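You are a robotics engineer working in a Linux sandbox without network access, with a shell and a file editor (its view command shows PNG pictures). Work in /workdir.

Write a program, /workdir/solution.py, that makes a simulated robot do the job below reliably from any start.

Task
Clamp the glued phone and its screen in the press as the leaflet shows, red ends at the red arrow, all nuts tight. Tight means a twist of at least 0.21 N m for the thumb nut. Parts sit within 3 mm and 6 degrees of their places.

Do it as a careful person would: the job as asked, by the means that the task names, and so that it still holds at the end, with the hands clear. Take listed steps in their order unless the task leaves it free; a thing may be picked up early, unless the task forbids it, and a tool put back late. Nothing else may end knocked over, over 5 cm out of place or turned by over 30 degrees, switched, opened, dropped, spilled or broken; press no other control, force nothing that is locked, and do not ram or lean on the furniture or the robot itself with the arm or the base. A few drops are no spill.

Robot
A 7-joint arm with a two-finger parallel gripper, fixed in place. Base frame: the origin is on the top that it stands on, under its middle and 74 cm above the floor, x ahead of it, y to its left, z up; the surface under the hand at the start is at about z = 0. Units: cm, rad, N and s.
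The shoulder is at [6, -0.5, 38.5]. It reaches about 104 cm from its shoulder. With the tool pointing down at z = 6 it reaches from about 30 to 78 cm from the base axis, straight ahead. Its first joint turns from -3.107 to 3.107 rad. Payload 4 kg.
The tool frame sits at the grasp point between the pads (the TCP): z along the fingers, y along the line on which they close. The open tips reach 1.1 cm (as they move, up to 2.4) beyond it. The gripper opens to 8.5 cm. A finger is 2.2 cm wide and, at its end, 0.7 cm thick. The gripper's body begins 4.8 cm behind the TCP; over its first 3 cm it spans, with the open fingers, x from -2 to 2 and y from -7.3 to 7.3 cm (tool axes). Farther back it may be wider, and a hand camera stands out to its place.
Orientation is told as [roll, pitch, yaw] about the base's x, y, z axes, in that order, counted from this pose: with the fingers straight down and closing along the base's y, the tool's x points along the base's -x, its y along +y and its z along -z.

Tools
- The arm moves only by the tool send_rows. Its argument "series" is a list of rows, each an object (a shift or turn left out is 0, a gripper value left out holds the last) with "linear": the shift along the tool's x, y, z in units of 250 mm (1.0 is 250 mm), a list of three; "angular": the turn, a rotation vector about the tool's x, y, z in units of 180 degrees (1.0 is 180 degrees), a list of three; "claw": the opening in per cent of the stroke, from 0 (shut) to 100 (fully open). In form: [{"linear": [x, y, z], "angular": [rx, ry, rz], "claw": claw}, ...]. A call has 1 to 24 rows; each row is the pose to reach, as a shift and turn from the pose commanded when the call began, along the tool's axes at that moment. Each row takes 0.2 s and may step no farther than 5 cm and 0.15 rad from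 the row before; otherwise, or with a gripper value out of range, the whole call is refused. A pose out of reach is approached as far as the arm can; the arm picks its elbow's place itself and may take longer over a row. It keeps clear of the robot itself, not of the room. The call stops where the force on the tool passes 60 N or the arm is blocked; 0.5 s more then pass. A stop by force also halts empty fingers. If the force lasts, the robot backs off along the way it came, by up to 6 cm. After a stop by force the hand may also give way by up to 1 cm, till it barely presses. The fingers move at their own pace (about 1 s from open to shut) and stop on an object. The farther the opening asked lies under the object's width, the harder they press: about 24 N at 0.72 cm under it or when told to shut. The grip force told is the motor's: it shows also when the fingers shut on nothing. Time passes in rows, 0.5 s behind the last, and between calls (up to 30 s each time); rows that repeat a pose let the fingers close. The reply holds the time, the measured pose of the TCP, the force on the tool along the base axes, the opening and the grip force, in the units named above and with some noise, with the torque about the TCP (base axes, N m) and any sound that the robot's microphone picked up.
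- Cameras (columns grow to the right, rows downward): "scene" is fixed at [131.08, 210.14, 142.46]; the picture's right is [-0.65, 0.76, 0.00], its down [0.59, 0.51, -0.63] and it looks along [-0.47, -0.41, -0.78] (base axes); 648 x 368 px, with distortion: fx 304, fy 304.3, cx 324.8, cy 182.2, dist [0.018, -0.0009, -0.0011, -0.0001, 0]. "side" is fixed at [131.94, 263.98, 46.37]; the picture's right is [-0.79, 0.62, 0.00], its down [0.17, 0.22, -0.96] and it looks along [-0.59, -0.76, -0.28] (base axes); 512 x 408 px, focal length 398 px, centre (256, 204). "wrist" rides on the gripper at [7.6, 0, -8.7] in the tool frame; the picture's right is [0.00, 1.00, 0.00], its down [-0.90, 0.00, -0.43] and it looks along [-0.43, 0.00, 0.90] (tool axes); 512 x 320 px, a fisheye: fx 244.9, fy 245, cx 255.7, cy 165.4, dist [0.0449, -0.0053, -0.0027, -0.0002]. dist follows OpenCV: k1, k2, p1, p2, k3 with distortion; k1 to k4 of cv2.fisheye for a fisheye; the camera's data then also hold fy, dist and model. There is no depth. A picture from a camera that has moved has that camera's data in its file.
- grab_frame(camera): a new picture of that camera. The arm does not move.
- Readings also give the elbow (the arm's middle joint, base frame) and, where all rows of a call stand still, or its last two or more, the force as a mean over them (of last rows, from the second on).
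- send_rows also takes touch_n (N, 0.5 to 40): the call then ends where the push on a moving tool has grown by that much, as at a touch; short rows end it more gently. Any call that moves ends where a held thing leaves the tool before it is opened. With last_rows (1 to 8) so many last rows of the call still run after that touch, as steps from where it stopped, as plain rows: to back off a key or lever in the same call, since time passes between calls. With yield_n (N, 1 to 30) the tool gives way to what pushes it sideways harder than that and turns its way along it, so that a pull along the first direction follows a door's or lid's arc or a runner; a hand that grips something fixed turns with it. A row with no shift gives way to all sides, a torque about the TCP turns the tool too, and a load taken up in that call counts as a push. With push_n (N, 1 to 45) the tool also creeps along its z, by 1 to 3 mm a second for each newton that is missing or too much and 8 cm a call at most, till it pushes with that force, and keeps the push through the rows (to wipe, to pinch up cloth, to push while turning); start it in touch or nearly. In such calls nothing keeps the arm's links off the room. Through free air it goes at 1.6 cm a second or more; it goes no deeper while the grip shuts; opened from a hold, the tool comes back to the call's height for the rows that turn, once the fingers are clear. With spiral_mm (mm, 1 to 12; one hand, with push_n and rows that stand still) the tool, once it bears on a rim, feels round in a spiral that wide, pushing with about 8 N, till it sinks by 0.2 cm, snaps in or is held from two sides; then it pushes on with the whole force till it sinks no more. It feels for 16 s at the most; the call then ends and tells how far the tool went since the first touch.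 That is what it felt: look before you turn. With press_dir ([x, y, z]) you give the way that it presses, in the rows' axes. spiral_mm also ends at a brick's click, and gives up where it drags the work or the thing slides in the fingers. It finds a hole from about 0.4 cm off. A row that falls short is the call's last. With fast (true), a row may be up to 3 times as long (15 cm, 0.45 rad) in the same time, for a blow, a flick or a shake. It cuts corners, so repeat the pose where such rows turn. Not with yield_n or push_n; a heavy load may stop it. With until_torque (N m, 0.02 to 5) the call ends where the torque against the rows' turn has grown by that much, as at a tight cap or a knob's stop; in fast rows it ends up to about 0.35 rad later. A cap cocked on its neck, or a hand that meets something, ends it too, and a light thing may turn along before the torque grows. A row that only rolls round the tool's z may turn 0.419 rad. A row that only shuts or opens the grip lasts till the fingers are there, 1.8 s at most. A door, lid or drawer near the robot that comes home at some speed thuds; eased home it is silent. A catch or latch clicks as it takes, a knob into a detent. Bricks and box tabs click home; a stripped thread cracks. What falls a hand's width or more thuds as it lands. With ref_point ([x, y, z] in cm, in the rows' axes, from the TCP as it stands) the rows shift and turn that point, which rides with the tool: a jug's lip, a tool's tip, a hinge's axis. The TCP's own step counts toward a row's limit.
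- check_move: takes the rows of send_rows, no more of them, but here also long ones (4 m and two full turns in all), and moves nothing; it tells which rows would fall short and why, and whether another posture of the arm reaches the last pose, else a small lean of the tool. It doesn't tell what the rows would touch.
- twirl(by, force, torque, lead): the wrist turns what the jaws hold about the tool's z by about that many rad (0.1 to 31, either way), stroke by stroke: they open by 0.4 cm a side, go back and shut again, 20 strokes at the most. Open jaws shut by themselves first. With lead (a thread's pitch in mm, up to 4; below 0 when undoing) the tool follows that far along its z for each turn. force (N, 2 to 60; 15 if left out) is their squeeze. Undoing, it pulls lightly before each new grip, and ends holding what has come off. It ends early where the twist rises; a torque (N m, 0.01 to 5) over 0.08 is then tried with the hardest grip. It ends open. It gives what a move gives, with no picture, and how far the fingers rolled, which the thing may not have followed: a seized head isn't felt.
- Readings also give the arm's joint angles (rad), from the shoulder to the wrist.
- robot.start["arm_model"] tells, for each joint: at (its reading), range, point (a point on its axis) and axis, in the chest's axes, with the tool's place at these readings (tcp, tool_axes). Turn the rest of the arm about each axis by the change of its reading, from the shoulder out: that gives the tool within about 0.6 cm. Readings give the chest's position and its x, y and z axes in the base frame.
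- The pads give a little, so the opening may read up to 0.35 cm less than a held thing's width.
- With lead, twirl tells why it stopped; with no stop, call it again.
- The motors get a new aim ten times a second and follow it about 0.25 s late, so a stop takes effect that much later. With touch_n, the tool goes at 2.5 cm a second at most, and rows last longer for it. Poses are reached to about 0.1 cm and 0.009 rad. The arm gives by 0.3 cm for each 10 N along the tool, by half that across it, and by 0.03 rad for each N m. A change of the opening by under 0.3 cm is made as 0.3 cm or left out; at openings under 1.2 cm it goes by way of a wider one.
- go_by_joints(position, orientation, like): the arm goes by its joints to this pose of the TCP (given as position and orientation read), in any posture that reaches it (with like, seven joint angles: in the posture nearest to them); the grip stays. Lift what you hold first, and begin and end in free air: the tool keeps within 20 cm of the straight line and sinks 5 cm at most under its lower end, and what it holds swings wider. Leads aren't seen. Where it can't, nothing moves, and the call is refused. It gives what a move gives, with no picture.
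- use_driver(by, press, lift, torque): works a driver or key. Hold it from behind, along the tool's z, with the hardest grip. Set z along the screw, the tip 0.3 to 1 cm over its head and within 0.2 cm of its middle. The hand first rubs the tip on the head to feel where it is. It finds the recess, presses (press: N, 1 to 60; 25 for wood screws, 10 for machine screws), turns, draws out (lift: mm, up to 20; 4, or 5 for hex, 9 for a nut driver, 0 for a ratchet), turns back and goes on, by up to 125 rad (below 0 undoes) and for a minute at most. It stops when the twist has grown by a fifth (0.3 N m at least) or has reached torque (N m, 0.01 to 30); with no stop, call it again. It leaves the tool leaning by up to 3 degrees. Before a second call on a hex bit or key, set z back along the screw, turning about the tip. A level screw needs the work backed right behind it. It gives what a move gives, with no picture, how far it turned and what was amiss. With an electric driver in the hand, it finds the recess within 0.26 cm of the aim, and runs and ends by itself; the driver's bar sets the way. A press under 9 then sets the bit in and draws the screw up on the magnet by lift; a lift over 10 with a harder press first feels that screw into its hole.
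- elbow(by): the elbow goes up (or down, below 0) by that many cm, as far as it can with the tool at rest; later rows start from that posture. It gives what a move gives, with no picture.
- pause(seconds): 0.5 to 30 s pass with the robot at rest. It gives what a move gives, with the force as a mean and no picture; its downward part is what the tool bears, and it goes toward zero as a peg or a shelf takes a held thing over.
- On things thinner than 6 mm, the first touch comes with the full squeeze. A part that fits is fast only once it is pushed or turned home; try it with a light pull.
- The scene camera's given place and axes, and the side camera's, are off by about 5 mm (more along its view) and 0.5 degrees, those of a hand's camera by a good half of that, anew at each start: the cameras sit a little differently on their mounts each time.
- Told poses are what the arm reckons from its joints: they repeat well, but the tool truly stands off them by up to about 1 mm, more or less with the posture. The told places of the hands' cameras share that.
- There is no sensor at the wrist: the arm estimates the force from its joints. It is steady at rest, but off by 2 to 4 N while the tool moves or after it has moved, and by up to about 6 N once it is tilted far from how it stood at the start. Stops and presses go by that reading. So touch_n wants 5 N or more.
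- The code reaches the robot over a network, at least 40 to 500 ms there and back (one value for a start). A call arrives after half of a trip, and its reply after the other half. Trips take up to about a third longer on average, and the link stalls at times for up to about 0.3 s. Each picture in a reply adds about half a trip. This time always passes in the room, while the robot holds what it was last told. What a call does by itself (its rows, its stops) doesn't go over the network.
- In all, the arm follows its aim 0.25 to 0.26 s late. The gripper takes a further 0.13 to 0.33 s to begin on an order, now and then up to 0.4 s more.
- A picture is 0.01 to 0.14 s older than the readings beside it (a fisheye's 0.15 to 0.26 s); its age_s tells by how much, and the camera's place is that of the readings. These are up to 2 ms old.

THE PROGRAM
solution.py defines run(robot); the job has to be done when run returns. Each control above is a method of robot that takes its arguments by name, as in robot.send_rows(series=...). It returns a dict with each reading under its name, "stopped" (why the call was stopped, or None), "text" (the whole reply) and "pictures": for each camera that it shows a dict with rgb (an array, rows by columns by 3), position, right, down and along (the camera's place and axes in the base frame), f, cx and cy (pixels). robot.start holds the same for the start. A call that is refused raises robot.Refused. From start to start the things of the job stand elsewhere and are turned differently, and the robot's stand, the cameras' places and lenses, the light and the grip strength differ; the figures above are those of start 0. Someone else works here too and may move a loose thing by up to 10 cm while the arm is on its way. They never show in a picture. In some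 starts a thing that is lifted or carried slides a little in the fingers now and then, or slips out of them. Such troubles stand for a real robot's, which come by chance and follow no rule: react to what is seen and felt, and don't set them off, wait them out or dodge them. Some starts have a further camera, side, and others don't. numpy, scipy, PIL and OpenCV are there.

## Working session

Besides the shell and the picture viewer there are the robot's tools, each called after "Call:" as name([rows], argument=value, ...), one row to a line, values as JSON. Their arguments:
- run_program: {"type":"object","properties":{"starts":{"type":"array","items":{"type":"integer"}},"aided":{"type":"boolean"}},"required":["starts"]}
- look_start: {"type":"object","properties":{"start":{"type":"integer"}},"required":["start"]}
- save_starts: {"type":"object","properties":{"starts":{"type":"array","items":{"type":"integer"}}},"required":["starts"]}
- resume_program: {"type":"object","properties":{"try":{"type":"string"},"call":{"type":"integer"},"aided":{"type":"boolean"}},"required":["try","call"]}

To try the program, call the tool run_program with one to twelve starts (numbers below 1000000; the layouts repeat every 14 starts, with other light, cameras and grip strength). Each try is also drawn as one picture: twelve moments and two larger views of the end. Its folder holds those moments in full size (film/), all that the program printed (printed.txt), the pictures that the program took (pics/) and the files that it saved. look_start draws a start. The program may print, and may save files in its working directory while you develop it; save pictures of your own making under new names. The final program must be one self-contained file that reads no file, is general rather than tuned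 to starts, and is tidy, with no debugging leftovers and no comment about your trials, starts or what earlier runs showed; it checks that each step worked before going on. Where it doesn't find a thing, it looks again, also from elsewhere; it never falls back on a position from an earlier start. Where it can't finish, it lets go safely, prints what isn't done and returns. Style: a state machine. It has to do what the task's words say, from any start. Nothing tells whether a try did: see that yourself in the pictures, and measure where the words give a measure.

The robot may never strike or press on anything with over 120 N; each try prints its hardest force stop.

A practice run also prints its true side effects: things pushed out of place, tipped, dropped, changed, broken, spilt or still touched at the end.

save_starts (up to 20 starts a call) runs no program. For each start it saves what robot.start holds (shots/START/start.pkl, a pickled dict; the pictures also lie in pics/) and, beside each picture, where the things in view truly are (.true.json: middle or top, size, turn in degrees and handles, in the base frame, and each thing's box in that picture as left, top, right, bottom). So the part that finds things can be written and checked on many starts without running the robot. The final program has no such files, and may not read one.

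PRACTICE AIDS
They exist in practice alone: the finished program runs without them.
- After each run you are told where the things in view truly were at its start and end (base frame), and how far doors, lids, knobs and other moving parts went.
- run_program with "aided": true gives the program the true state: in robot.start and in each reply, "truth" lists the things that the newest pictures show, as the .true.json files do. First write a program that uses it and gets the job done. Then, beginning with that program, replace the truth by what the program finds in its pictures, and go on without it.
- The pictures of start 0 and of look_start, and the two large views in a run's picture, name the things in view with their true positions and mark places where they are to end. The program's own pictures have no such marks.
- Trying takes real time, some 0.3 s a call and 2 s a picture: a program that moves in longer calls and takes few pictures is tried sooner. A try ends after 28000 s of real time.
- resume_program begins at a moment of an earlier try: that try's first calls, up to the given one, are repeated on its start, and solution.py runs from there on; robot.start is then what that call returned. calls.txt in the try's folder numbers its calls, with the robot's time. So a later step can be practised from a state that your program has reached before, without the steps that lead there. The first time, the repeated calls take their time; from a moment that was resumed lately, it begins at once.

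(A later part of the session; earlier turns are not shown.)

View /workdir/tmp/w0.png

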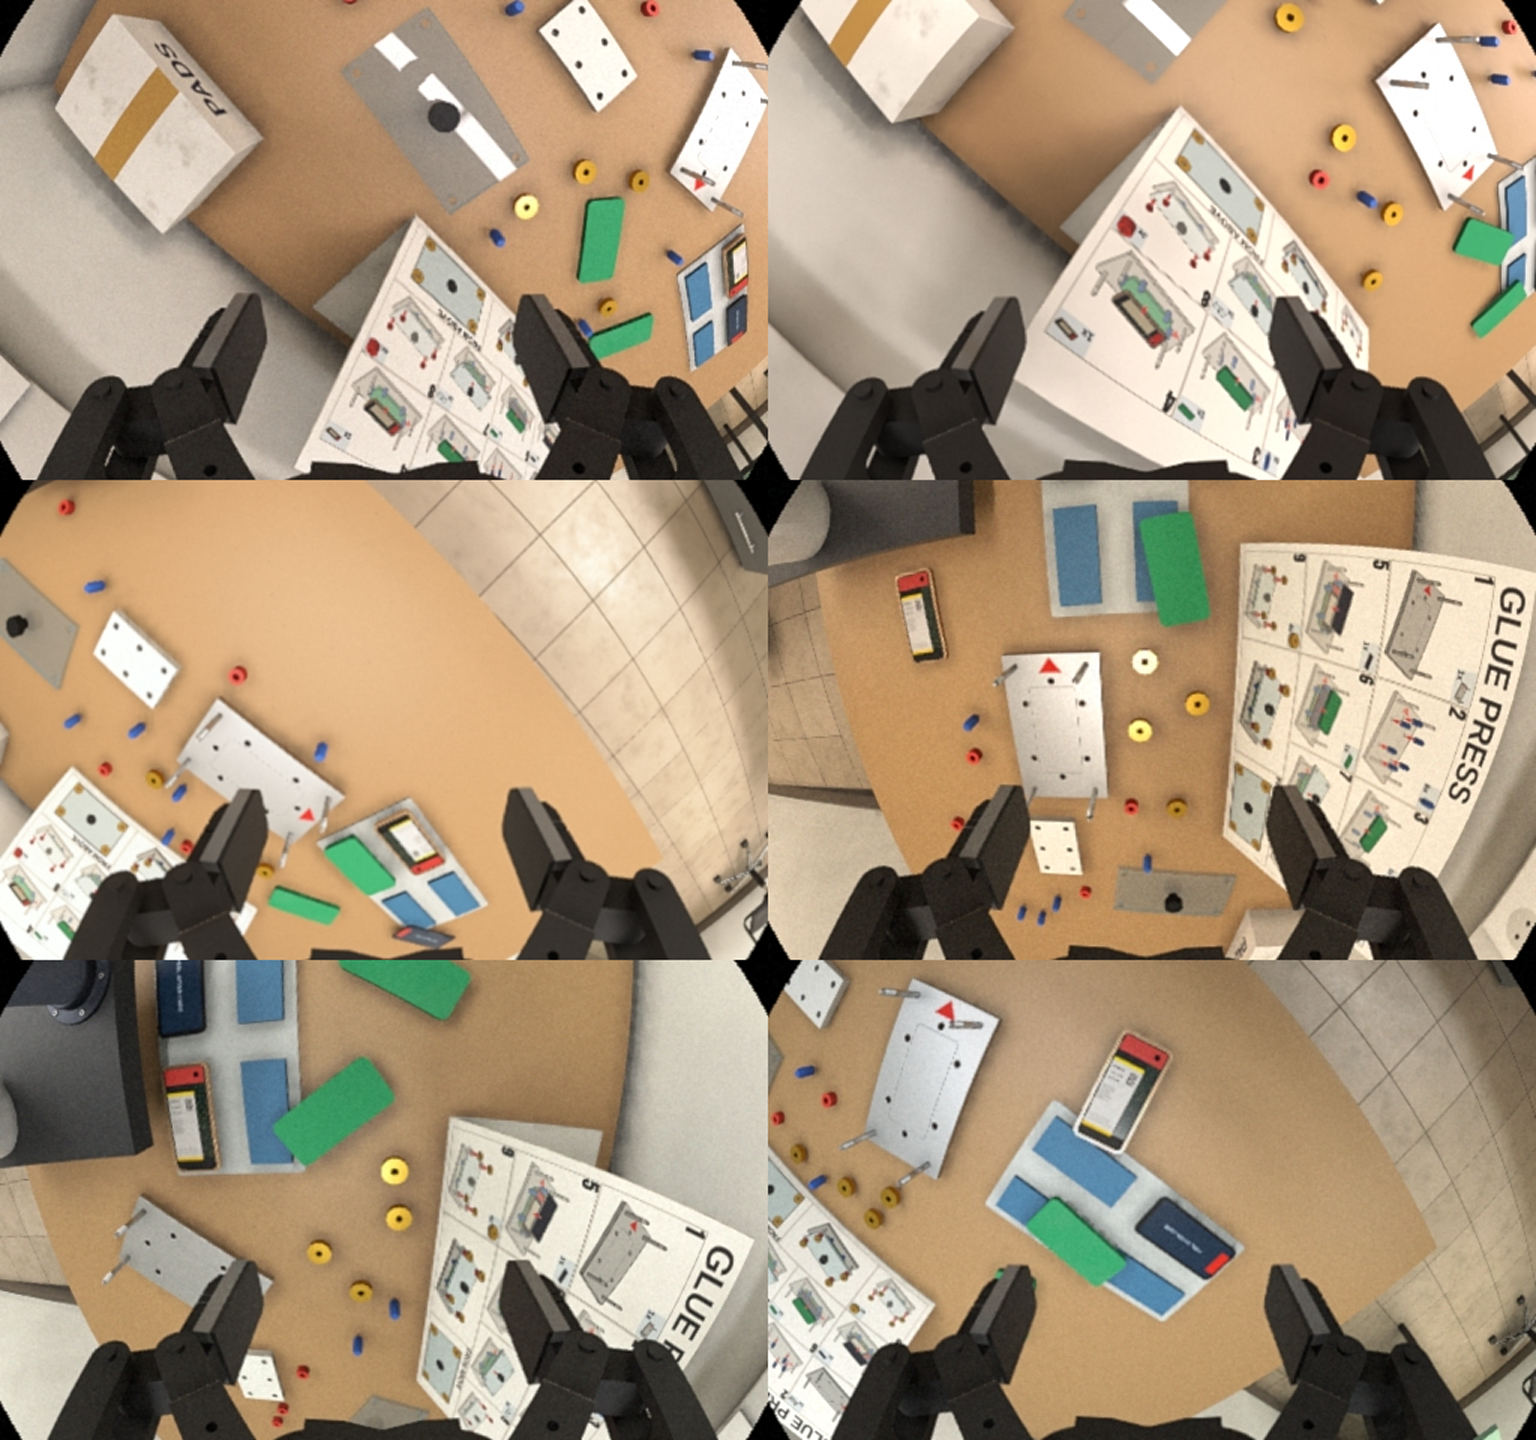

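View /workdir/tmp/w6.png

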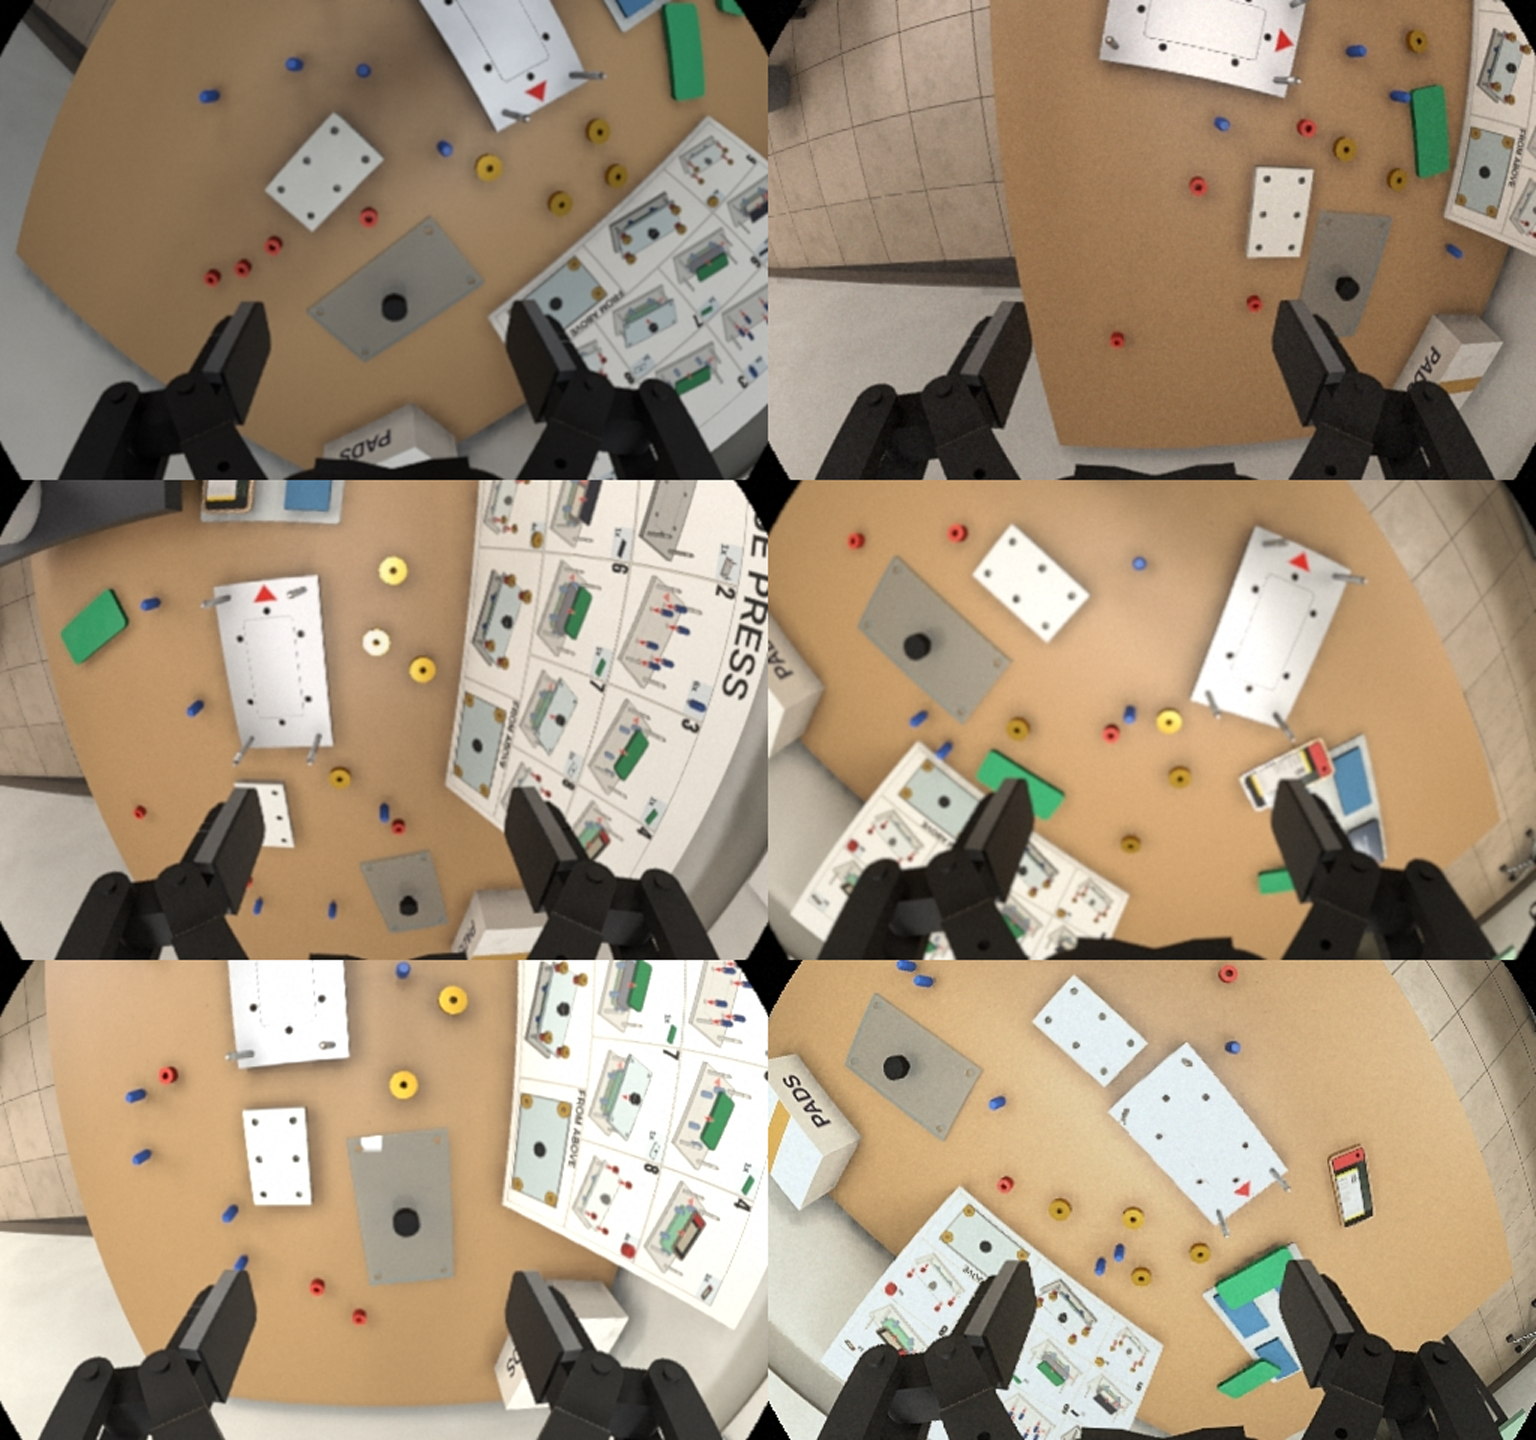

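```bash
cd /workdir; python3 -c "
import pickle,json
for i in range(14):
    s=pickle.load(open(f'shots/{i}/start.pkl','rb'))
    print(i,s['position'],list(s['pictures']))
    seen={}
    for c in s['pictures']:
        t=json.load(open(f'shots/{i}/pics/000_{c}.true.json'))
        for th in t['things']: seen[(th['name'],tuple(th['centre']))]=th
    names={}
    for th in seen.values(): names.setdefault(th['name'],[]).append(th)
    for n,l in names.items():
        if n in ('stop peg','spring bush','thumb nut'): print('    ',n,[tuple(t['centre'][:2])+((t['tilt'],) if t['tilt'] else ()) for t in l])
        else: print('    ',n,[(t['centre'],t['yaw'],t['tilt']) for t in l], {k:v for k,v in l[0].items() if k not in ('name','centre','yaw','tilt','box','size','foot_top_z')} or '')
"
```

```text
0 [48.35, -20.91, 32.92] ['scene', 'wrist', 'side']
     press base [([42.2, 27.0, 4.1], 155.0, 0)] 
     silicone pad [([77.2, 18.4, 0.5], -71.0, 0), ([59.8, 8.4, 0.5], -173.0, 0)] 
     glued phone [([63.9, 40.1, 1.6], -144.0, 0)] 
     new screen [([76.4, 49.1, 1.3], -144.0, 0)] 
     clear press plate [([44.6, -15.0, 1.9], -143.0, 0)] 
     stop peg [(27.4, -3.6), (58.7, -7.5), (32.8, 19.2), (61.5, 21.9), (73.2, 8.9), (32.6, -7.8)]
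     spring bush [(31.5, -24.8), (28.7, 10.7), (21.4, -2.2), (28.8, -15.8)]
1 [54.14, -14.07, 30.52] ['scene', 'wrist', 'side']
     press base [([47.6, 22.7, 4.1], -135.0, 0)] 
     silicone pad [([77.2, 49.1, 1.4], -36.0, 8), ([64.0, 37.3, 1.1], -100.0, 6)] 
     glued phone [([54.4, 51.7, 1.6], -149.0, 0)] 
     new screen [([67.7, 59.5, 1.3], -149.0, 0)] 
     clear press plate [([35.2, -11.5, 1.9], -39.0, 0)] 
     stop peg [(37.2, 42.0), (36.0, 28.2), (58.1, 11.5), (40.4, 31.3), (35.9, 2.8), (15.2, 8.2)]
     spring bush [(32.3, 34.5), (26.4, 19.6), (56.4, 5.4), (23.9, 1.3)]
2 [34.63, 34.2, 32.4] ['scene', 'wrist', 'side']
     press base [([53.4, 17.1, 4.1], -133.0, 0)] 
     silicone pad [([81.6, 19.8, 0.5], 63.0, 0), ([69.4, 30.7, 1.7], -148.0, 0)] 
     glued phone [([64.7, 38.3, 1.6], -148.0, 0)] 
     new screen [([91.0, 42.0, 0.9], 53.0, 7)] 
     clear press plate [([28.3, -19.1, 1.9], -130.0, 0)] 
     stop peg [(48.6, 26.5), (25.8, -1.4), (64.7, -0.6), (55.6, 4.7), (44.0, -12.0), (45.6, 0.5)]
     spring bush [(67.9, 1.2), (14.1, -6.8), (39.0, 16.7), (53.1, -9.9)]
3 [23.96, 39.24, 34.87] ['scene', 'wrist', 'side']
     press base [([37.0, 27.0, 4.1], 0.0, 0)] 
     silicone pad [([-0.2, 43.4, 1.5], -128.0, 9), ([16.9, 42.1, 1.7], -168.0, 0)] 
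     glued phone [([20.8, 9.3, 0.4], 4.0, 0)] 
     new screen [([-0.2, 30.6, 1.3], 2.0, 0)] 
     clear press plate [([69.8, 43.2, 1.9], 83.0, 0)] 
     stop peg [(75.6, 14.3), (35.2, 15.3), (60.1, 38.7), (71.5, 22.1), (76.7, 18.1)]
     spring bush [(54.4, 6.9), (69.5, 27.4), (49.5, 36.4), (41.2, 13.7)]
     thumb nut [(27.8, 38.6)]
4 [11.48, 44.6, 30.22] ['scene', 'wrist', 'side']
     press base [([31.2, 18.4, 4.1], -127.0, 0)] 
     silicone pad [([-3.9, 47.0, 0.5], 62.0, 0), ([10.8, 39.7, 1.2], -54.0, 6)] 
     glued phone [([10.7, 23.5, 1.6], 0.0, 0)] 
     new screen [([-4.7, 23.6, 1.3], 0.0, 0)] 
     clear press plate [([69.6, 43.3, 1.9], -28.0, 0)] 
     stop peg [(43.1, 41.3), (36.1, 46.4)]
     spring bush [(51.4, 32.0), (67.5, 24.6), (62.7, 26.6)]
     thumb nut [(17.4, 46.2), (27.9, 37.1), (23.2, 46.8), (34.0, 42.0)]
     press leaflet [([32.8, 60.8, 13.3], -2.0, 0)] 
5 [43.92, 32.0, 30.55] ['scene', 'wrist', 'side']
     press base [([38.2, 5.4, 4.1], -32.0, 0)] 
     silicone pad [([58.9, 22.8, 1.7], 42.0, 0), ([70.6, 11.6, 0.5], 163.0, 0)] 
     glued phone [([41.1, 29.0, 1.0], -28.0, 5)] 
     new screen [([58.8, 36.3, 1.3], -130.0, 0)] 
     clear press plate [([25.8, -31.9, 1.9], -143.0, 0)] 
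     stop peg [(33.7, -13.8), (13.9, -6.8), (20.3, 8.0), (49.5, -16.7)]
     spring bush [(38.3, -11.3), (39.2, -25.0), (7.9, -14.4)]
     thumb nut [(52.7, -3.6), (56.0, -8.2), (45.2, -21.4)]
6 [52.6, -13.63, 31.25] ['scene', 'wrist', 'side']
     press base [([37.5, -2.0, 4.1], -148.0, 0)] 
     silicone pad [([22.9, 32.1, 1.4], 8.0, 8), ([36.7, 23.7, 0.8], -164.0, 2)] 
     glued phone [([22.4, 11.3, 1.6], -51.0, 0)] 
     new screen [([12.7, 23.2, 1.3], -51.0, 0)] 
     clear press plate [([70.7, -12.5, 1.9], -50.0, 0)] 
     stop peg [(51.5, -7.4), (29.3, -20.9), (43.5, -15.7), (45.0, -32.3), (42.6, -22.7), (34.3, -19.6)]
     spring bush [(63.3, -27.3), (67.9, -36.6), (59.8, -15.5), (66.4, -31.9)]
7 [50.29, 7.85, 33.99] ['scene', 'wrist', 'side']
     press base [([35.9, 13.9, 4.1], -100.0, 0)] 
     silicone pad [([-1.2, 40.9, 1.3], 99.0, 8), ([45.7, 45.8, 0.5], -162.0, 0)] 
     glued phone [([13.7, 32.1, 1.6], -79.0, 0)] 
     new screen [([-11.8, 35.8, 1.0], -21.0, 8)] 
     clear press plate [([68.2, 35.4, 1.9], -2.0, 0)] 
     stop peg [(28.5, 32.2), (37.4, 31.4), (62.9, 55.1), (41.8, 38.3), (24.4, 35.3), (47.1, 15.7)]
     spring bush [(71.6, 22.5), (54.7, 13.6), (77.8, 3.0), (47.2, 26.4)]
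8 [26.51, 41.3, 33.87] ['scene', 'wrist', 'side']
     press base [([30.7, 28.5, 4.1], 2.0, 0)] 
     silicone pad [([23.6, 1.5, 0.5], 113.0, 0), ([-0.8, 42.6, 1.1], 83.0, 6)] 
     glued phone [([6.1, 25.0, 1.6], -7.0, 0)] 
     new screen [([-12.1, 33.2, 1.3], -6.0, 13)] 
     clear press plate [([71.8, 45.8, 1.9], -165.0, 0)] 
     stop peg [(74.1, 18.6), (51.2, 41.6), (21.5, 13.5), (73.9, 32.4), (35.2, 17.4)]
     spring bush [(54.4, 0.4), (55.1, 43.7)]
     thumb nut [(19.7, 42.5), (27.8, 40.7), (46.1, 35.6)]
9 [41.78, 15.47, 32.56] ['scene', 'wrist', 'side']
     press base [([41.7, 29.1, 4.1], -17.0, 0)] 
     silicone pad [([81.9, 40.0, 1.4], 104.0, 8), ([63.0, -2.9, 0.5], -127.0, 0)] 
     glued phone [([60.5, 34.1, 1.2], -60.0, 16)] 
     new screen [([76.1, 52.4, 1.3], -151.0, 0)] 
     clear press plate [([42.0, -12.6, 1.9], -135.0, 0)] 
     stop peg [(34.4, 14.2), (51.3, 13.0), (56.5, -12.5), (51.8, -15.4), (19.6, 12.5), (24.0, 10.9)]
     spring bush [(27.5, -22.2), (29.4, -6.5), (54.5, 10.5), (17.4, -0.5)]
10 [47.69, 36.21, 33.33] ['scene', 'wrist', 'side']
     press base [([31.6, 25.9, 4.1], 3.0, 0)] 
     silicone pad [([-15.8, 46.8, 1.2], 151.0, 7), ([3.8, 45.7, 1.2], -97.0, 7)] 
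     glued phone [([15.9, 11.9, 0.4], 5.0, 0)] 
     new screen [([-9.1, 31.9, 1.3], -9.0, 0)] 
     clear press plate [([60.5, 39.1, 1.9], 7.0, 0)] 
     stop peg [(67.4, 17.2), (51.9, 5.7), (32.6, 38.2), (59.8, 17.1), (25.9, 7.3), (44.0, 6.5)]
     spring bush [(42.2, 10.7), (71.2, 15.8), (72.0, 27.2), (77.5, 32.9)]
11 [45.06, 9.48, 36.69] ['scene', 'wrist', 'side']
     press base [([49.4, 15.6, 4.1], -139.0, 0)] 
     silicone pad [([95.3, 27.7, 1.2], 142.0, 6), ([70.3, 25.2, 1.7], 125.0, 0)] 
     glued phone [([56.0, 38.4, 0.4], 23.0, 0)] 
     new screen [([85.3, 40.1, 1.3], -146.0, 0)] 
     clear press plate [([37.7, -23.6, 1.9], 51.0, 0)] 
     stop peg [(65.2, 4.7), (27.3, -18.6), (67.5, 1.9), (37.9, 18.5), (43.9, -9.7), (24.7, -21.2)]
     spring bush [(29.2, 18.1), (55.4, -10.8), (24.8, -3.4), (17.5, -4.6)]
12 [50.46, 20.1, 35.32] ['scene', 'wrist', 'side']
     press base [([48.8, -10.6, 4.1], -45.0, 0)] 
     silicone pad [([42.8, 20.1, 0.5], 118.0, 0), ([22.3, -16.9, 0.5], -42.0, 0)] 
     glued phone [([35.1, 10.7, 1.6], 139.0, 0)] 
     new screen [([20.2, 19.8, 1.3], 135.0, 0)] 
     clear press plate [([82.7, -27.5, 1.9], 122.0, 0)] 
     stop peg [(62.0, -6.3), (40.1, -17.2), (63.4, -9.7), (77.4, -12.0), (84.4, -46.2), (55.0, -43.9)]
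     spring bush [(73.4, -43.5), (61.0, -57.2), (67.1, -7.2), (59.5, -46.8)]
13 [50.26, -6.68, 29.62] ['scene', 'wrist', 'side']
     press base [([56.7, -27.2, 4.1], 53.0, 0)] 
     silicone pad [([20.4, -19.1, 1.7], -98.0, 0), ([32.5, -10.5, 0.8], 141.0, 3)] 
     glued phone [([35.4, -29.0, 1.6], 78.0, 0)] 
     new screen [([17.1, -29.9, 1.3], 5.0, 0)] 
     clear press plate [([97.9, -3.0, 1.9], -46.0, 0)] 
     stop peg [(77.1, -10.9), (56.5, -9.8), (58.0, -5.4), (72.5, 3.2), (82.4, -12.6), (95.4, -28.5)]
     spring bush [(69.7, -10.9), (70.9, -30.0)]
     thumb nut [(54.7, 1.2), (63.4, -5.0)]
```

```bash
cd /workdir; python3 -c "
import pickle,json
for i in range(14):
    s=pickle.load(open(f'shots/{i}/start.pkl','rb'))
    a=s['arm_model']
    print(i,s['position'],s['chest position'],s['chest axes'],a['point'][0],a['point'][1], a['range'][0], s['opening'])
    w=s['pictures']['wrist']; print('    ',{k:v for k,v in w.items() if k!='rgb'})
"; python3 -c "
import cv2,numpy as np
ims=[cv2.imread(f'/workdir/shots/{i}/pics/000_wrist.png') for i in (12,13)]
cv2.imwrite('/workdir/tmp/a.png',cv2.resize(np.hstack(ims),None,fx=1.5,fy=1.5,interpolation=cv2.INTER_CUBIC))
ims=[cv2.imread(f'/workdir/shots/{i}/pics/000_scene.png') for i in range(14)]+[np.zeros((368,648,3),np.uint8)]
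cv2.imwrite('/workdir/tmp/b.png',np.vstack([np.hstack(ims[k:k+3]) for k in range(0,15,3)]))
"
```

```text
0 [48.35, -20.91, 32.92] [0.0, 0.01, 38.48] [[1.0, -0.0002, 0.0], [0.0002, 1.0, 0.0], [0.0, 0.0, 1.0]] [6.0, 0.0, -12.83] [5.95, -0.54, 0.0] [-3.05433, 3.05433] 8.51
     {'position': array([ 40.7 , -20.87,  41.52]), 'right': array([-1.4e-03,  1.0e+00,  3.0e-04]), 'down': array([0.9027, 0.0011, 0.4302]), 'along': array([ 4.302e-01,  9.000e-04, -9.027e-01]), 'f': 244.9, 'cx': 255.7, 'cy': 165.4, 'fy': 245.0, 'dist': array([ 0.0449, -0.0053, -0.0027, -0.0002]), 'model': 'fisheye', 'age_s': 0.238}
1 [54.14, -14.07, 30.52] [-0.01, 0.0, 38.47] [[1.0, -0.0002, 0.0], [0.0002, 1.0, 0.0], [0.0, 0.0, 1.0]] [6.0, 0.0, -12.83] [6.1, -0.53, 0.0] [-3.05433, 3.05433] 8.53
     {'position': array([ 46.52, -14.11,  39.12]), 'right': array([ 7.e-04,  1.e+00, -1.e-03]), 'down': array([ 9.013e-01, -2.000e-04,  4.332e-01]), 'along': array([ 0.4332, -0.0011, -0.9013]), 'f': 244.9, 'cx': 255.7, 'cy': 165.4, 'fy': 245.0, 'dist': array([ 0.0449, -0.0053, -0.0027, -0.0002]), 'model': 'fisheye', 'age_s': 0.186}
2 [34.63, 34.2, 32.4] [-0.0, -0.0, 38.49] [[1.0, -0.0002, 0.0], [0.0002, 1.0, 0.0], [0.0, 0.0, 1.0]] [6.0, 0.0, -12.83] [6.38, -0.38, 0.0] [-3.05433, 3.05433] 8.51
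     {'position': array([27.04, 34.2 , 41.02]), 'right': array([ 1.6e-03,  1.0e+00, -1.0e-04]), 'down': array([ 0.9033, -0.0014,  0.429 ]), 'along': array([ 4.290e-01, -9.000e-04, -9.033e-01]), 'f': 244.9, 'cx': 255.7, 'cy': 165.4, 'fy': 245.0, 'dist': array([ 0.0449, -0.0053, -0.0027, -0.0002]), 'model': 'fisheye', 'age_s': 0.22}
3 [23.96, 39.24, 34.87] [0.0, -0.01, 38.49] [[1.0, -0.0004, 0.0], [0.0004, 1.0, 0.0], [0.0, 0.0, 1.0]] [6.0, 0.0, -12.83] [6.47, -0.27, 0.0] [-3.05433, 3.05433] 8.52
     {'position': array([16.34, 39.25, 43.45]), 'right': array([0.0013, 1.    , 0.    ]), 'down': array([ 0.9021, -0.0012,  0.4317]), 'along': array([ 4.317e-01, -6.000e-04, -9.021e-01]), 'f': 244.9, 'cx': 255.7, 'cy': 165.4, 'fy': 245.0, 'dist': array([ 0.0449, -0.0053, -0.0027, -0.0002]), 'model': 'fisheye', 'age_s': 0.214}
4 [11.48, 44.6, 30.22] [0.02, 0.01, 38.48] [[1.0, -0.0004, 0.0], [0.0004, 1.0, 0.0], [0.0, 0.0, 1.0]] [6.0, 0.0, -12.83] [6.52, -0.12, 0.0] [-3.05433, 3.05433] 8.53
     {'position': array([ 3.86, 44.59, 38.8 ]), 'right': array([2.5e-03, 1.0e+00, 3.0e-04]), 'down': array([ 0.903 , -0.0023,  0.4296]), 'along': array([ 4.296e-01, -8.000e-04, -9.030e-01]), 'f': 244.9, 'cx': 255.7, 'cy': 165.4, 'fy': 245.0, 'dist': array([ 0.0449, -0.0053, -0.0027, -0.0002]), 'model': 'fisheye', 'age_s': 0.177}
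5 [43.92, 32.0, 30.55] [0.01, 0.01, 38.49] [[1.0, -0.0002, 0.0], [0.0002, 1.0, 0.0], [0.0, 0.0, 1.0]] [6.0, 0.0, -12.83] [6.3, -0.45, 0.0] [-3.05433, 3.05433] 8.51
     {'position': array([36.31, 32.02, 39.14]), 'right': array([-1.0e-04,  1.0e+00,  1.5e-03]), 'down': array([ 9.027e-01, -5.000e-04,  4.302e-01]), 'along': array([ 0.4302,  0.0014, -0.9027]), 'f': 244.9, 'cx': 255.7, 'cy': 165.4, 'fy': 245.0, 'dist': array([ 0.0449, -0.0053, -0.0027, -0.0002]), 'model': 'fisheye', 'age_s': 0.194}
6 [52.6, -13.63, 31.25] [0.0, 0.01, 38.47] [[1.0, 0.0, 0.0], [0.0, 1.0, 0.0], [0.0, 0.0, 1.0]] [6.0, 0.0, -12.83] [6.13, -0.52, 0.0] [-3.05433, 3.05433] 8.5
     {'position': array([ 44.95, -13.68,  39.85]), 'right': array([1.3e-03, 1.0e+00, 9.0e-04]), 'down': array([ 0.9023, -0.0016,  0.431 ]), 'along': array([ 4.310e-01,  3.000e-04, -9.023e-01]), 'f': 244.9, 'cx': 255.7, 'cy': 165.4, 'fy': 245.0, 'dist': array([ 0.0449, -0.0053, -0.0027, -0.0002]), 'model': 'fisheye', 'age_s': 0.184}
7 [50.29, 7.85, 33.99] [-0.01, -0.01, 38.47] [[1.0, 0.0, 0.0], [0.0, 1.0, 0.0], [0.0, 0.0, 1.0]] [6.0, 0.0, -12.83] [5.77, -0.48, 0.0] [-3.05433, 3.05433] 8.52
     {'position': array([42.67,  7.86, 42.57]), 'right': array([1.0e-04, 1.0e+00, 1.6e-03]), 'down': array([ 9.031e-01, -8.000e-04,  4.296e-01]), 'along': array([ 0.4296,  0.0014, -0.9031]), 'f': 244.9, 'cx': 255.7, 'cy': 165.4, 'fy': 245.0, 'dist': array([ 0.0449, -0.0053, -0.0027, -0.0002]), 'model': 'fisheye', 'age_s': 0.208}
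8 [26.51, 41.3, 33.87] [-0.0, -0.02, 38.47] [[1.0, -0.0004, 0.0], [0.0004, 1.0, 0.0], [0.0, 0.0, 1.0]] [6.0, 0.0, -12.83] [6.46, -0.27, 0.0] [-3.05433, 3.05433] 8.52
     {'position': array([18.91, 41.26, 42.46]), 'right': array([-3.0e-04,  1.0e+00, -1.8e-03]), 'down': array([0.9034, 0.001 , 0.4289]), 'along': array([ 0.4289, -0.0014, -0.9034]), 'f': 244.9, 'cx': 255.7, 'cy': 165.4, 'fy': 245.0, 'dist': array([ 0.0449, -0.0053, -0.0027, -0.0002]), 'model': 'fisheye', 'age_s': 0.195}
9 [41.78, 15.47, 32.56] [-0.0, 0.01, 38.48] [[1.0, -0.0002, 0.0], [0.0002, 1.0, 0.0], [0.0, 0.0, 1.0]] [6.0, 0.0, -12.83] [5.9, -0.53, 0.0] [-3.05433, 3.05433] 8.53
     {'position': array([34.1 , 15.49, 41.19]), 'right': array([-1.e-03,  1.e+00, -1.e-04]), 'down': array([9.020e-01, 9.000e-04, 4.317e-01]), 'along': array([ 4.317e-01,  3.000e-04, -9.020e-01]), 'f': 244.9, 'cx': 255.7, 'cy': 165.4, 'fy': 245.0, 'dist': array([ 0.0449, -0.0053, -0.0027, -0.0002]), 'model': 'fisheye', 'age_s': 0.203}
10 [47.69, 36.21, 33.33] [0.0, 0.01, 38.48] [[1.0, 0.0, 0.0], [0.0, 1.0, 0.0], [0.0, 0.0, 1.0]] [6.0, 0.0, -12.83] [6.32, -0.43, 0.0] [-3.05433, 3.05433] 8.53
     {'position': array([40.04, 36.18, 41.95]), 'right': array([-7.0e-04,  1.0e+00,  2.8e-03]), 'down': array([ 9.028e-01, -6.000e-04,  4.302e-01]), 'along': array([ 0.4302,  0.0029, -0.9028]), 'f': 244.9, 'cx': 255.7, 'cy': 165.4, 'fy': 245.0, 'dist': array([ 0.0449, -0.0053, -0.0027, -0.0002]), 'model': 'fisheye', 'age_s': 0.236}
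11 [45.06, 9.48, 36.69] [0.01, -0.01, 38.48] [[1.0, -0.0002, 0.0], [0.0002, 1.0, 0.0], [0.0, 0.0, 1.0]] [6.0, 0.0, -12.83] [5.82, -0.51, 0.0] [-3.05433, 3.05433] 8.52
     {'position': array([37.44,  9.48, 45.32]), 'right': array([5.e-04, 1.e+00, 4.e-04]), 'down': array([ 9.025e-01, -6.000e-04,  4.308e-01]), 'along': array([ 4.308e-01,  1.000e-04, -9.025e-01]), 'f': 244.9, 'cx': 255.7, 'cy': 165.4, 'fy': 245.0, 'dist': array([ 0.0449, -0.0053, -0.0027, -0.0002]), 'model': 'fisheye', 'age_s': 0.183}
12 [50.46, 20.1, 35.32] [-0.0, -0.0, 38.48] [[1.0, 0.0, 0.0], [0.0, 1.0, 0.0], [0.0, 0.0, 1.0]] [6.0, 0.0, -12.83] [6.02, -0.54, 0.0] [-3.05433, 3.05433] 8.53
     {'position': array([42.78, 20.13, 43.91]), 'right': array([-5.e-04,  1.e+00, -7.e-04]), 'down': array([9.028e-01, 8.000e-04, 4.300e-01]), 'along': array([ 4.300e-01, -5.000e-04, -9.028e-01]), 'f': 244.9, 'cx': 255.7, 'cy': 165.4, 'fy': 245.0, 'dist': array([ 0.0449, -0.0053, -0.0027, -0.0002]), 'model': 'fisheye', 'age_s': 0.202}
13 [50.26, -6.68, 29.62] [0.01, 0.01, 38.49] [[1.0, -0.0004, 0.0], [0.0004, 1.0, 0.0], [0.0, 0.0, 1.0]] [6.0, 0.0, -12.83] [6.23, -0.48, 0.0] [-3.05433, 3.05433] 8.51
     {'position': array([42.66, -6.67, 38.21]), 'right': array([0.0028, 1.    , 0.0015]), 'down': array([ 0.9031, -0.0032,  0.4293]), 'along': array([ 4.293e-01,  1.000e-04, -9.031e-01]), 'f': 244.9, 'cx': 255.7, 'cy': 165.4, 'fy': 245.0, 'dist': array([ 0.0449, -0.0053, -0.0027, -0.0002]), 'model': 'fisheye', 'age_s': 0.186}
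```

View /workdir/tmp/b.png

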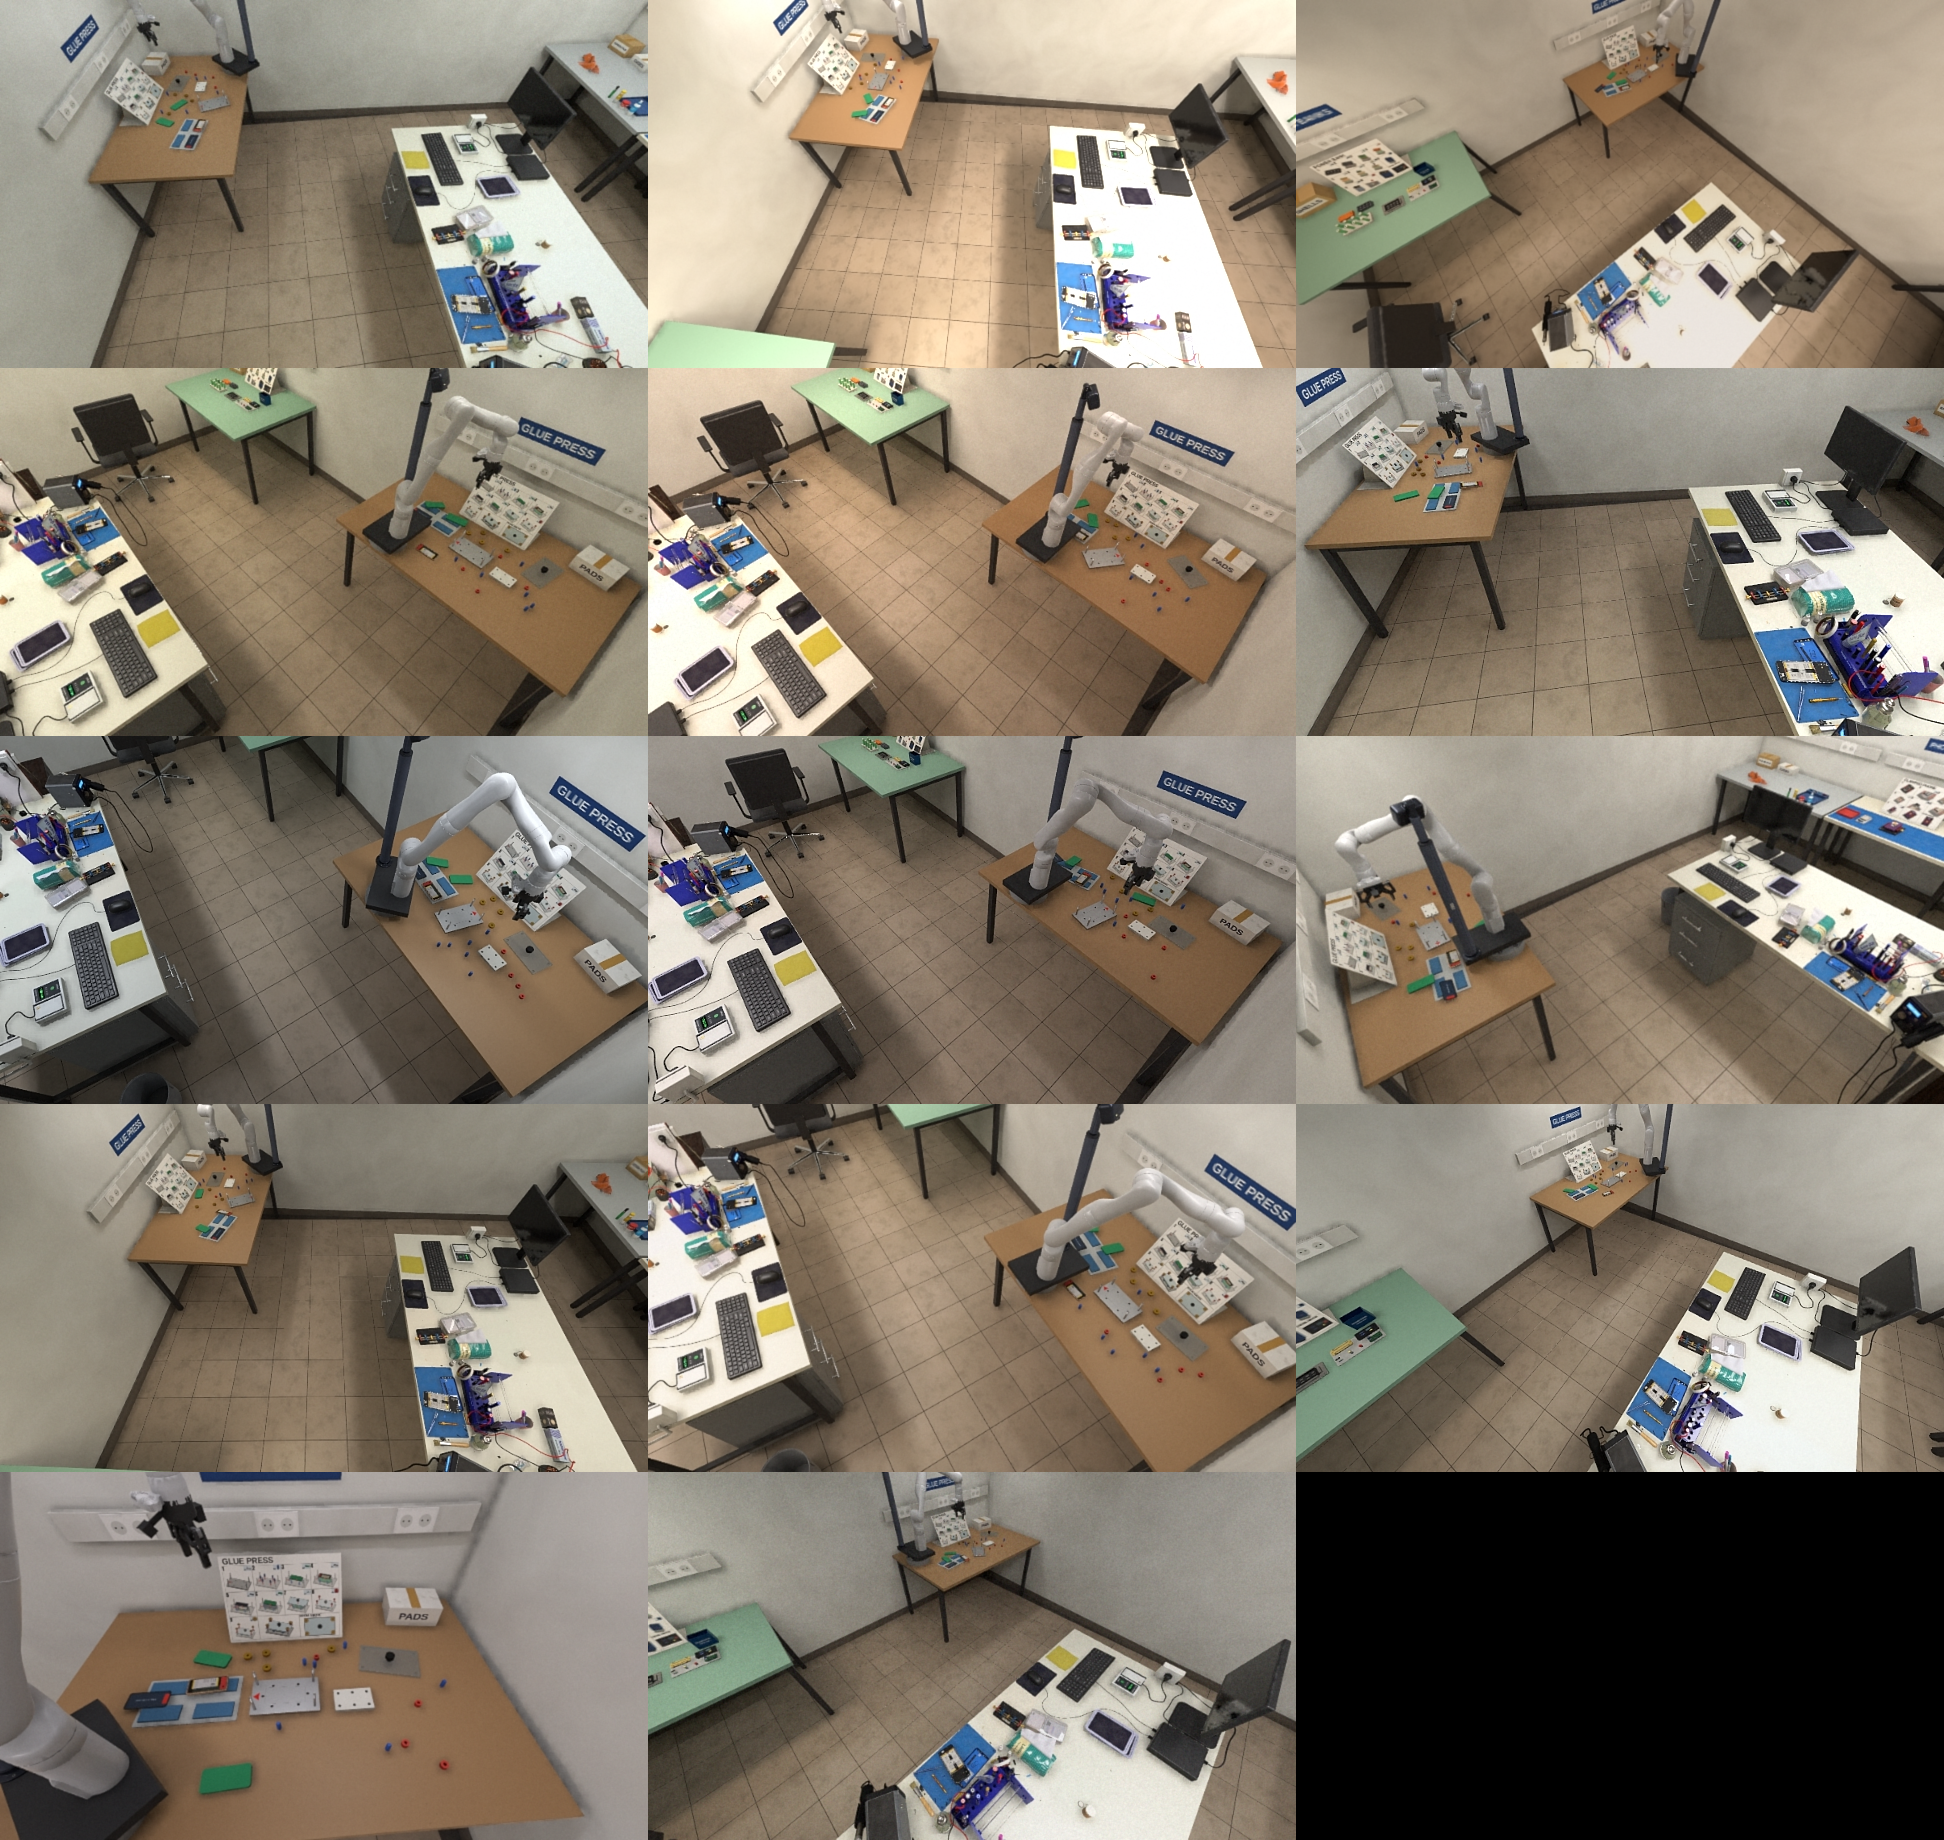

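```bash
cd /workdir; mkdir -p dev; cat > dev/base.py <<'EOF'
import numpy as np, cv2, math, pickle
from scipy.spatial.transform import Rotation as Rot
R0 = np.diag([-1.0, 1.0, -1.0])
def rpy2R(o): return Rot.from_euler('xyz', o).as_matrix() @ R0
def R2rpy(R): return Rot.from_matrix(R @ R0).as_euler('xyz')
def rv(v): return Rot.from_rotvec(v).as_matrix()
def Rz(a): return rv([0,0,a])
class Arm:
    def __init__(s, robot):
        s.r=robot; s.last=robot.start; s.n=0
        s.p=np.array(s.last['position'],float); s.R=rpy2R(s.last['orientation'])
    def meas(s): return np.array(s.last['position'],float), rpy2R(s.last['orientation'])
    def sync(s): s.p,s.R=s.meas()
    def rows(s, poses, claw=None, **kw):
        ser=[]
        for p,R in poses:
            row={'linear':list(map(float,s.R.T@(p-s.p)/25)),'angular':list(map(float,Rot.from_matrix(s.R.T@R).as_rotvec()/np.pi))}
            if claw is not None: row['claw']=float(claw)
            ser.append(row)
        s.last=s.r.send_rows(series=ser, **kw)
        if s.last['stopped']: s.sync()
        else: s.p,s.R=poses[-1]
        return s.last
    def go(s,p,R=None,claw=None,step=4.0,astep=0.12,hold=0,**kw):
        p=np.array(p,float); R=s.R if R is None else R
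        w=Rot.from_matrix(R@s.R.T).as_rotvec(); n=max(1,int(np.ceil(max(np.linalg.norm(p-s.p)/step,np.linalg.norm(w)/astep))))
        ps=[(s.p+(p-s.p)*k/n, rv(w*k/n)@s.R) for k in range(1,n+1)]+[(p,R)]*hold
        for i in range(0,len(ps),22):
            r=s.rows(ps[i:i+22],claw,**kw)
            if r['stopped']: print('STOP',r['stopped']); break
        return r
    def snap(s,name,cam='wrist'):
        r=s.r.grab_frame(camera=cam); pic=r['pictures'][cam]
        pickle.dump({k:v for k,v in r.items()},open(name+'.pkl','wb'))
        return r
EOF
cat dev/base.py > solution.py; cat >> solution.py <<'EOF'
def run(robot):
    a=Arm(robot)
    print([m for m in dir(robot) if not m.startswith('_')])
    r=a.go([30,35,32],Rz(np.pi/2)@R0); print(r['text'], r.keys(), r['pictures'].keys())
    c=np.array([32.8,60.8,13.3]); n=np.array([0,-0.82,0.57]); up=np.array([0,0.57,0.82])
    Rt=Rz(np.pi/2)@rv([0,-0.5,0])@R0
    k=0
    for du,dx,d in ((0,0,28),(8,-11,19),(8,0,19),(8,11,19),(0,11,19),(0,0,19),(0,-11,19),(-6,-11,19),(-6,0,19),(-6,11,19)):
        cam=c+n*d+up*du+np.array([dx,0,0])
        r=a.go(cam-Rt@np.array([7.6,0,-8.7]),Rt,hold=2)
        print(r['position'],r['orientation'],a.p,r['joint angles'])
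        r=a.snap(f'leaf{k}'); k+=1
    print(r['text'])
EOF
```

```text
(no output)
```

Call:
run_program(starts=[4], aided=true)

```text
start 4: the program ran to its end; ended at 21 s after 21 calls; force stops 0; side effects: none; picture: runs/002_start4/film.png
truly, at the start (base frame, cm): press base middle [31.2, 18.4, 4.1], turned -127.0 degrees; silicone pad middle [-3.9, 47.0, 0.5], turned 62.0 degrees; glued phone middle [10.7, 23.5, 1.6], turned 0.0 degrees; new screen middle [-4.7, 23.6, 1.3], turned 0.0 degrees; silicone pad middle [10.8, 39.7, 1.2], turned -54.0 degrees; clear press plate middle [69.6, 43.3, 1.9], turned -28.0 degrees; stop peg middle [43.1, 41.3, 1.9], turned -154.0 degrees; stop peg middle [36.1, 46.4, 1.9], turned 106.0 degrees; spring bush middle [51.4, 32.0, 0.7], turned 133.0 degrees; spring bush middle [67.5, 24.6, 0.7], turned 36.0 degrees; spring bush middle [62.7, 26.6, 0.7], turned -37.0 degrees; thumb nut middle [17.4, 46.2, 0.8], turned -46.0 degrees; thumb nut middle [27.9, 37.1, 0.8], turned 161.0 degrees; thumb nut middle [23.2, 46.8, 0.8], turned -58.0 degrees; thumb nut middle [34.0, 42.0, 0.8], turned 17.0 degrees; press leaflet middle [32.8, 60.8, 13.3], turned -2.0 degrees
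truly, at the end (base frame, cm): press base middle [31.2, 18.4, 4.1], turned -127.0 degrees; silicone pad middle [-3.9, 47.0, 0.5], turned 62.0 degrees; glued phone middle [10.7, 23.5, 1.6], turned 0.0 degrees; new screen middle [-4.7, 23.6, 1.3], turned 0.0 degrees; silicone pad middle [10.8, 39.7, 1.2], turned -54.0 degrees; clear press plate middle [69.6, 43.3, 1.9], turned -28.0 degrees; stop peg middle [43.1, 41.3, 1.9], turned -154.0 degrees; stop peg middle [36.1, 46.4, 1.9], turned 106.0 degrees; thumb nut middle [17.4, 46.2, 0.8], turned -46.0 degrees; thumb nut middle [27.9, 37.1, 0.8], turned 161.0 degrees; thumb nut middle [23.2, 46.8, 0.8], turned -58.0 degrees; thumb nut middle [34.0, 42.0, 0.8], turned 17.0 degrees; press leaflet middle [32.8, 60.8, 13.3], turned -2.0 degrees; stop stand middle [53.0, 24.0, 0.8], turned 0.0 degrees; pad carton middle [82.0, 63.5, 4.5], turned -6.0 degrees
['Refused', 'start']
time_s: 3.7
position: [30.06, 35.02, 32.03]
orientation: [0.002, -0.002, 1.571]
contact_force: [0.0, 0.3, 0.8]
ft_torque: [-0.14, -0.3, 0.17]
opening: 8.53
grasp_force: 0.1
joint angles: [0.204, 0.724, -1.311, 1.677, 0.721, 1.318, 3.063]
elbow: [33.1, 4.61, 70.39]
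joints allow a turn about the tool's z of: [6.283, -0.349]
chest position: [0.02, 0.01, 38.48]
chest axes: [[1.0, -0.0001, 0.0], [0.0001, 1.0, 0.0], [0.0, 0.0, 1.0]] dict_keys(['stopped', 'text', 'time_s', 'position', 'orientation', 'contact_force', 'ft_torque', 'opening', 'grasp_force', 'joint angles', 'elbow', "joints allow a turn about the tool's z of", 'chest position', 'chest axes', 'truth', 'pictures']) dict_keys([])
[32.8, 48.67, 25.25] [0.0, -0.501, 1.571] [32.8        48.68062966 25.2686658 ] [0.175, 0.979, -1.316, 1.813, 1.192, 0.747, 2.803]
[21.73, 60.62, 26.65] [-0.002, -0.501, 1.571] [21.8        60.62062966 26.6986658 ] [0.606, 0.963, -1.218, 1.613, 1.225, 0.819, 2.56]
[32.8, 60.59, 26.68] [0.0, -0.501, 1.569] [32.8        60.62062966 26.6986658 ] [0.461, 1.077, -1.286, 1.436, 1.159, 0.901, 2.883]
[42.02, 60.63, 26.6] [0.004, -0.501, 1.567] [43.8        60.62062966 26.6986658 ] [0.431, 1.475, -1.881, 1.21, 1.628, 1.396, 3.06]
[42.03, 56.03, 20.16] [0.003, -0.503, 1.567] [43.8        56.06062966 20.1386658 ] [0.302, 1.583, -1.836, 1.426, 1.695, 1.333, 2.99]
[31.1, 56.05, 20.1] [0.002, -0.501, 1.567] [32.8        56.06062966 20.1386658 ] [0.379, 1.56, -1.799, 1.681, 1.768, 1.353, 2.648]
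[20.05, 56.05, 20.13] [0.002, -0.501, 1.567] [21.8        56.06062966 20.1386658 ] [0.536, 1.524, -1.772, 1.847, 1.836, 1.405, 2.316]
[20.0, 52.68, 15.17] [0.003, -0.501, 1.567] [21.8        52.64062966 15.2186658 ] [0.473, 1.609, -1.7, 1.979, 1.941, 1.382, 2.248]
[31.09, 52.63, 15.15] [0.003, -0.501, 1.567] [32.8        52.64062966 15.2186658 ] [0.295, 1.632, -1.724, 1.806, 1.845, 1.299, 2.601]
[42.1, 52.63, 15.19] [0.003, -0.501, 1.567] [43.8        52.64062966 15.2186658 ] [0.209, 1.648, -1.759, 1.548, 1.738, 1.262, 2.962]
taken
```

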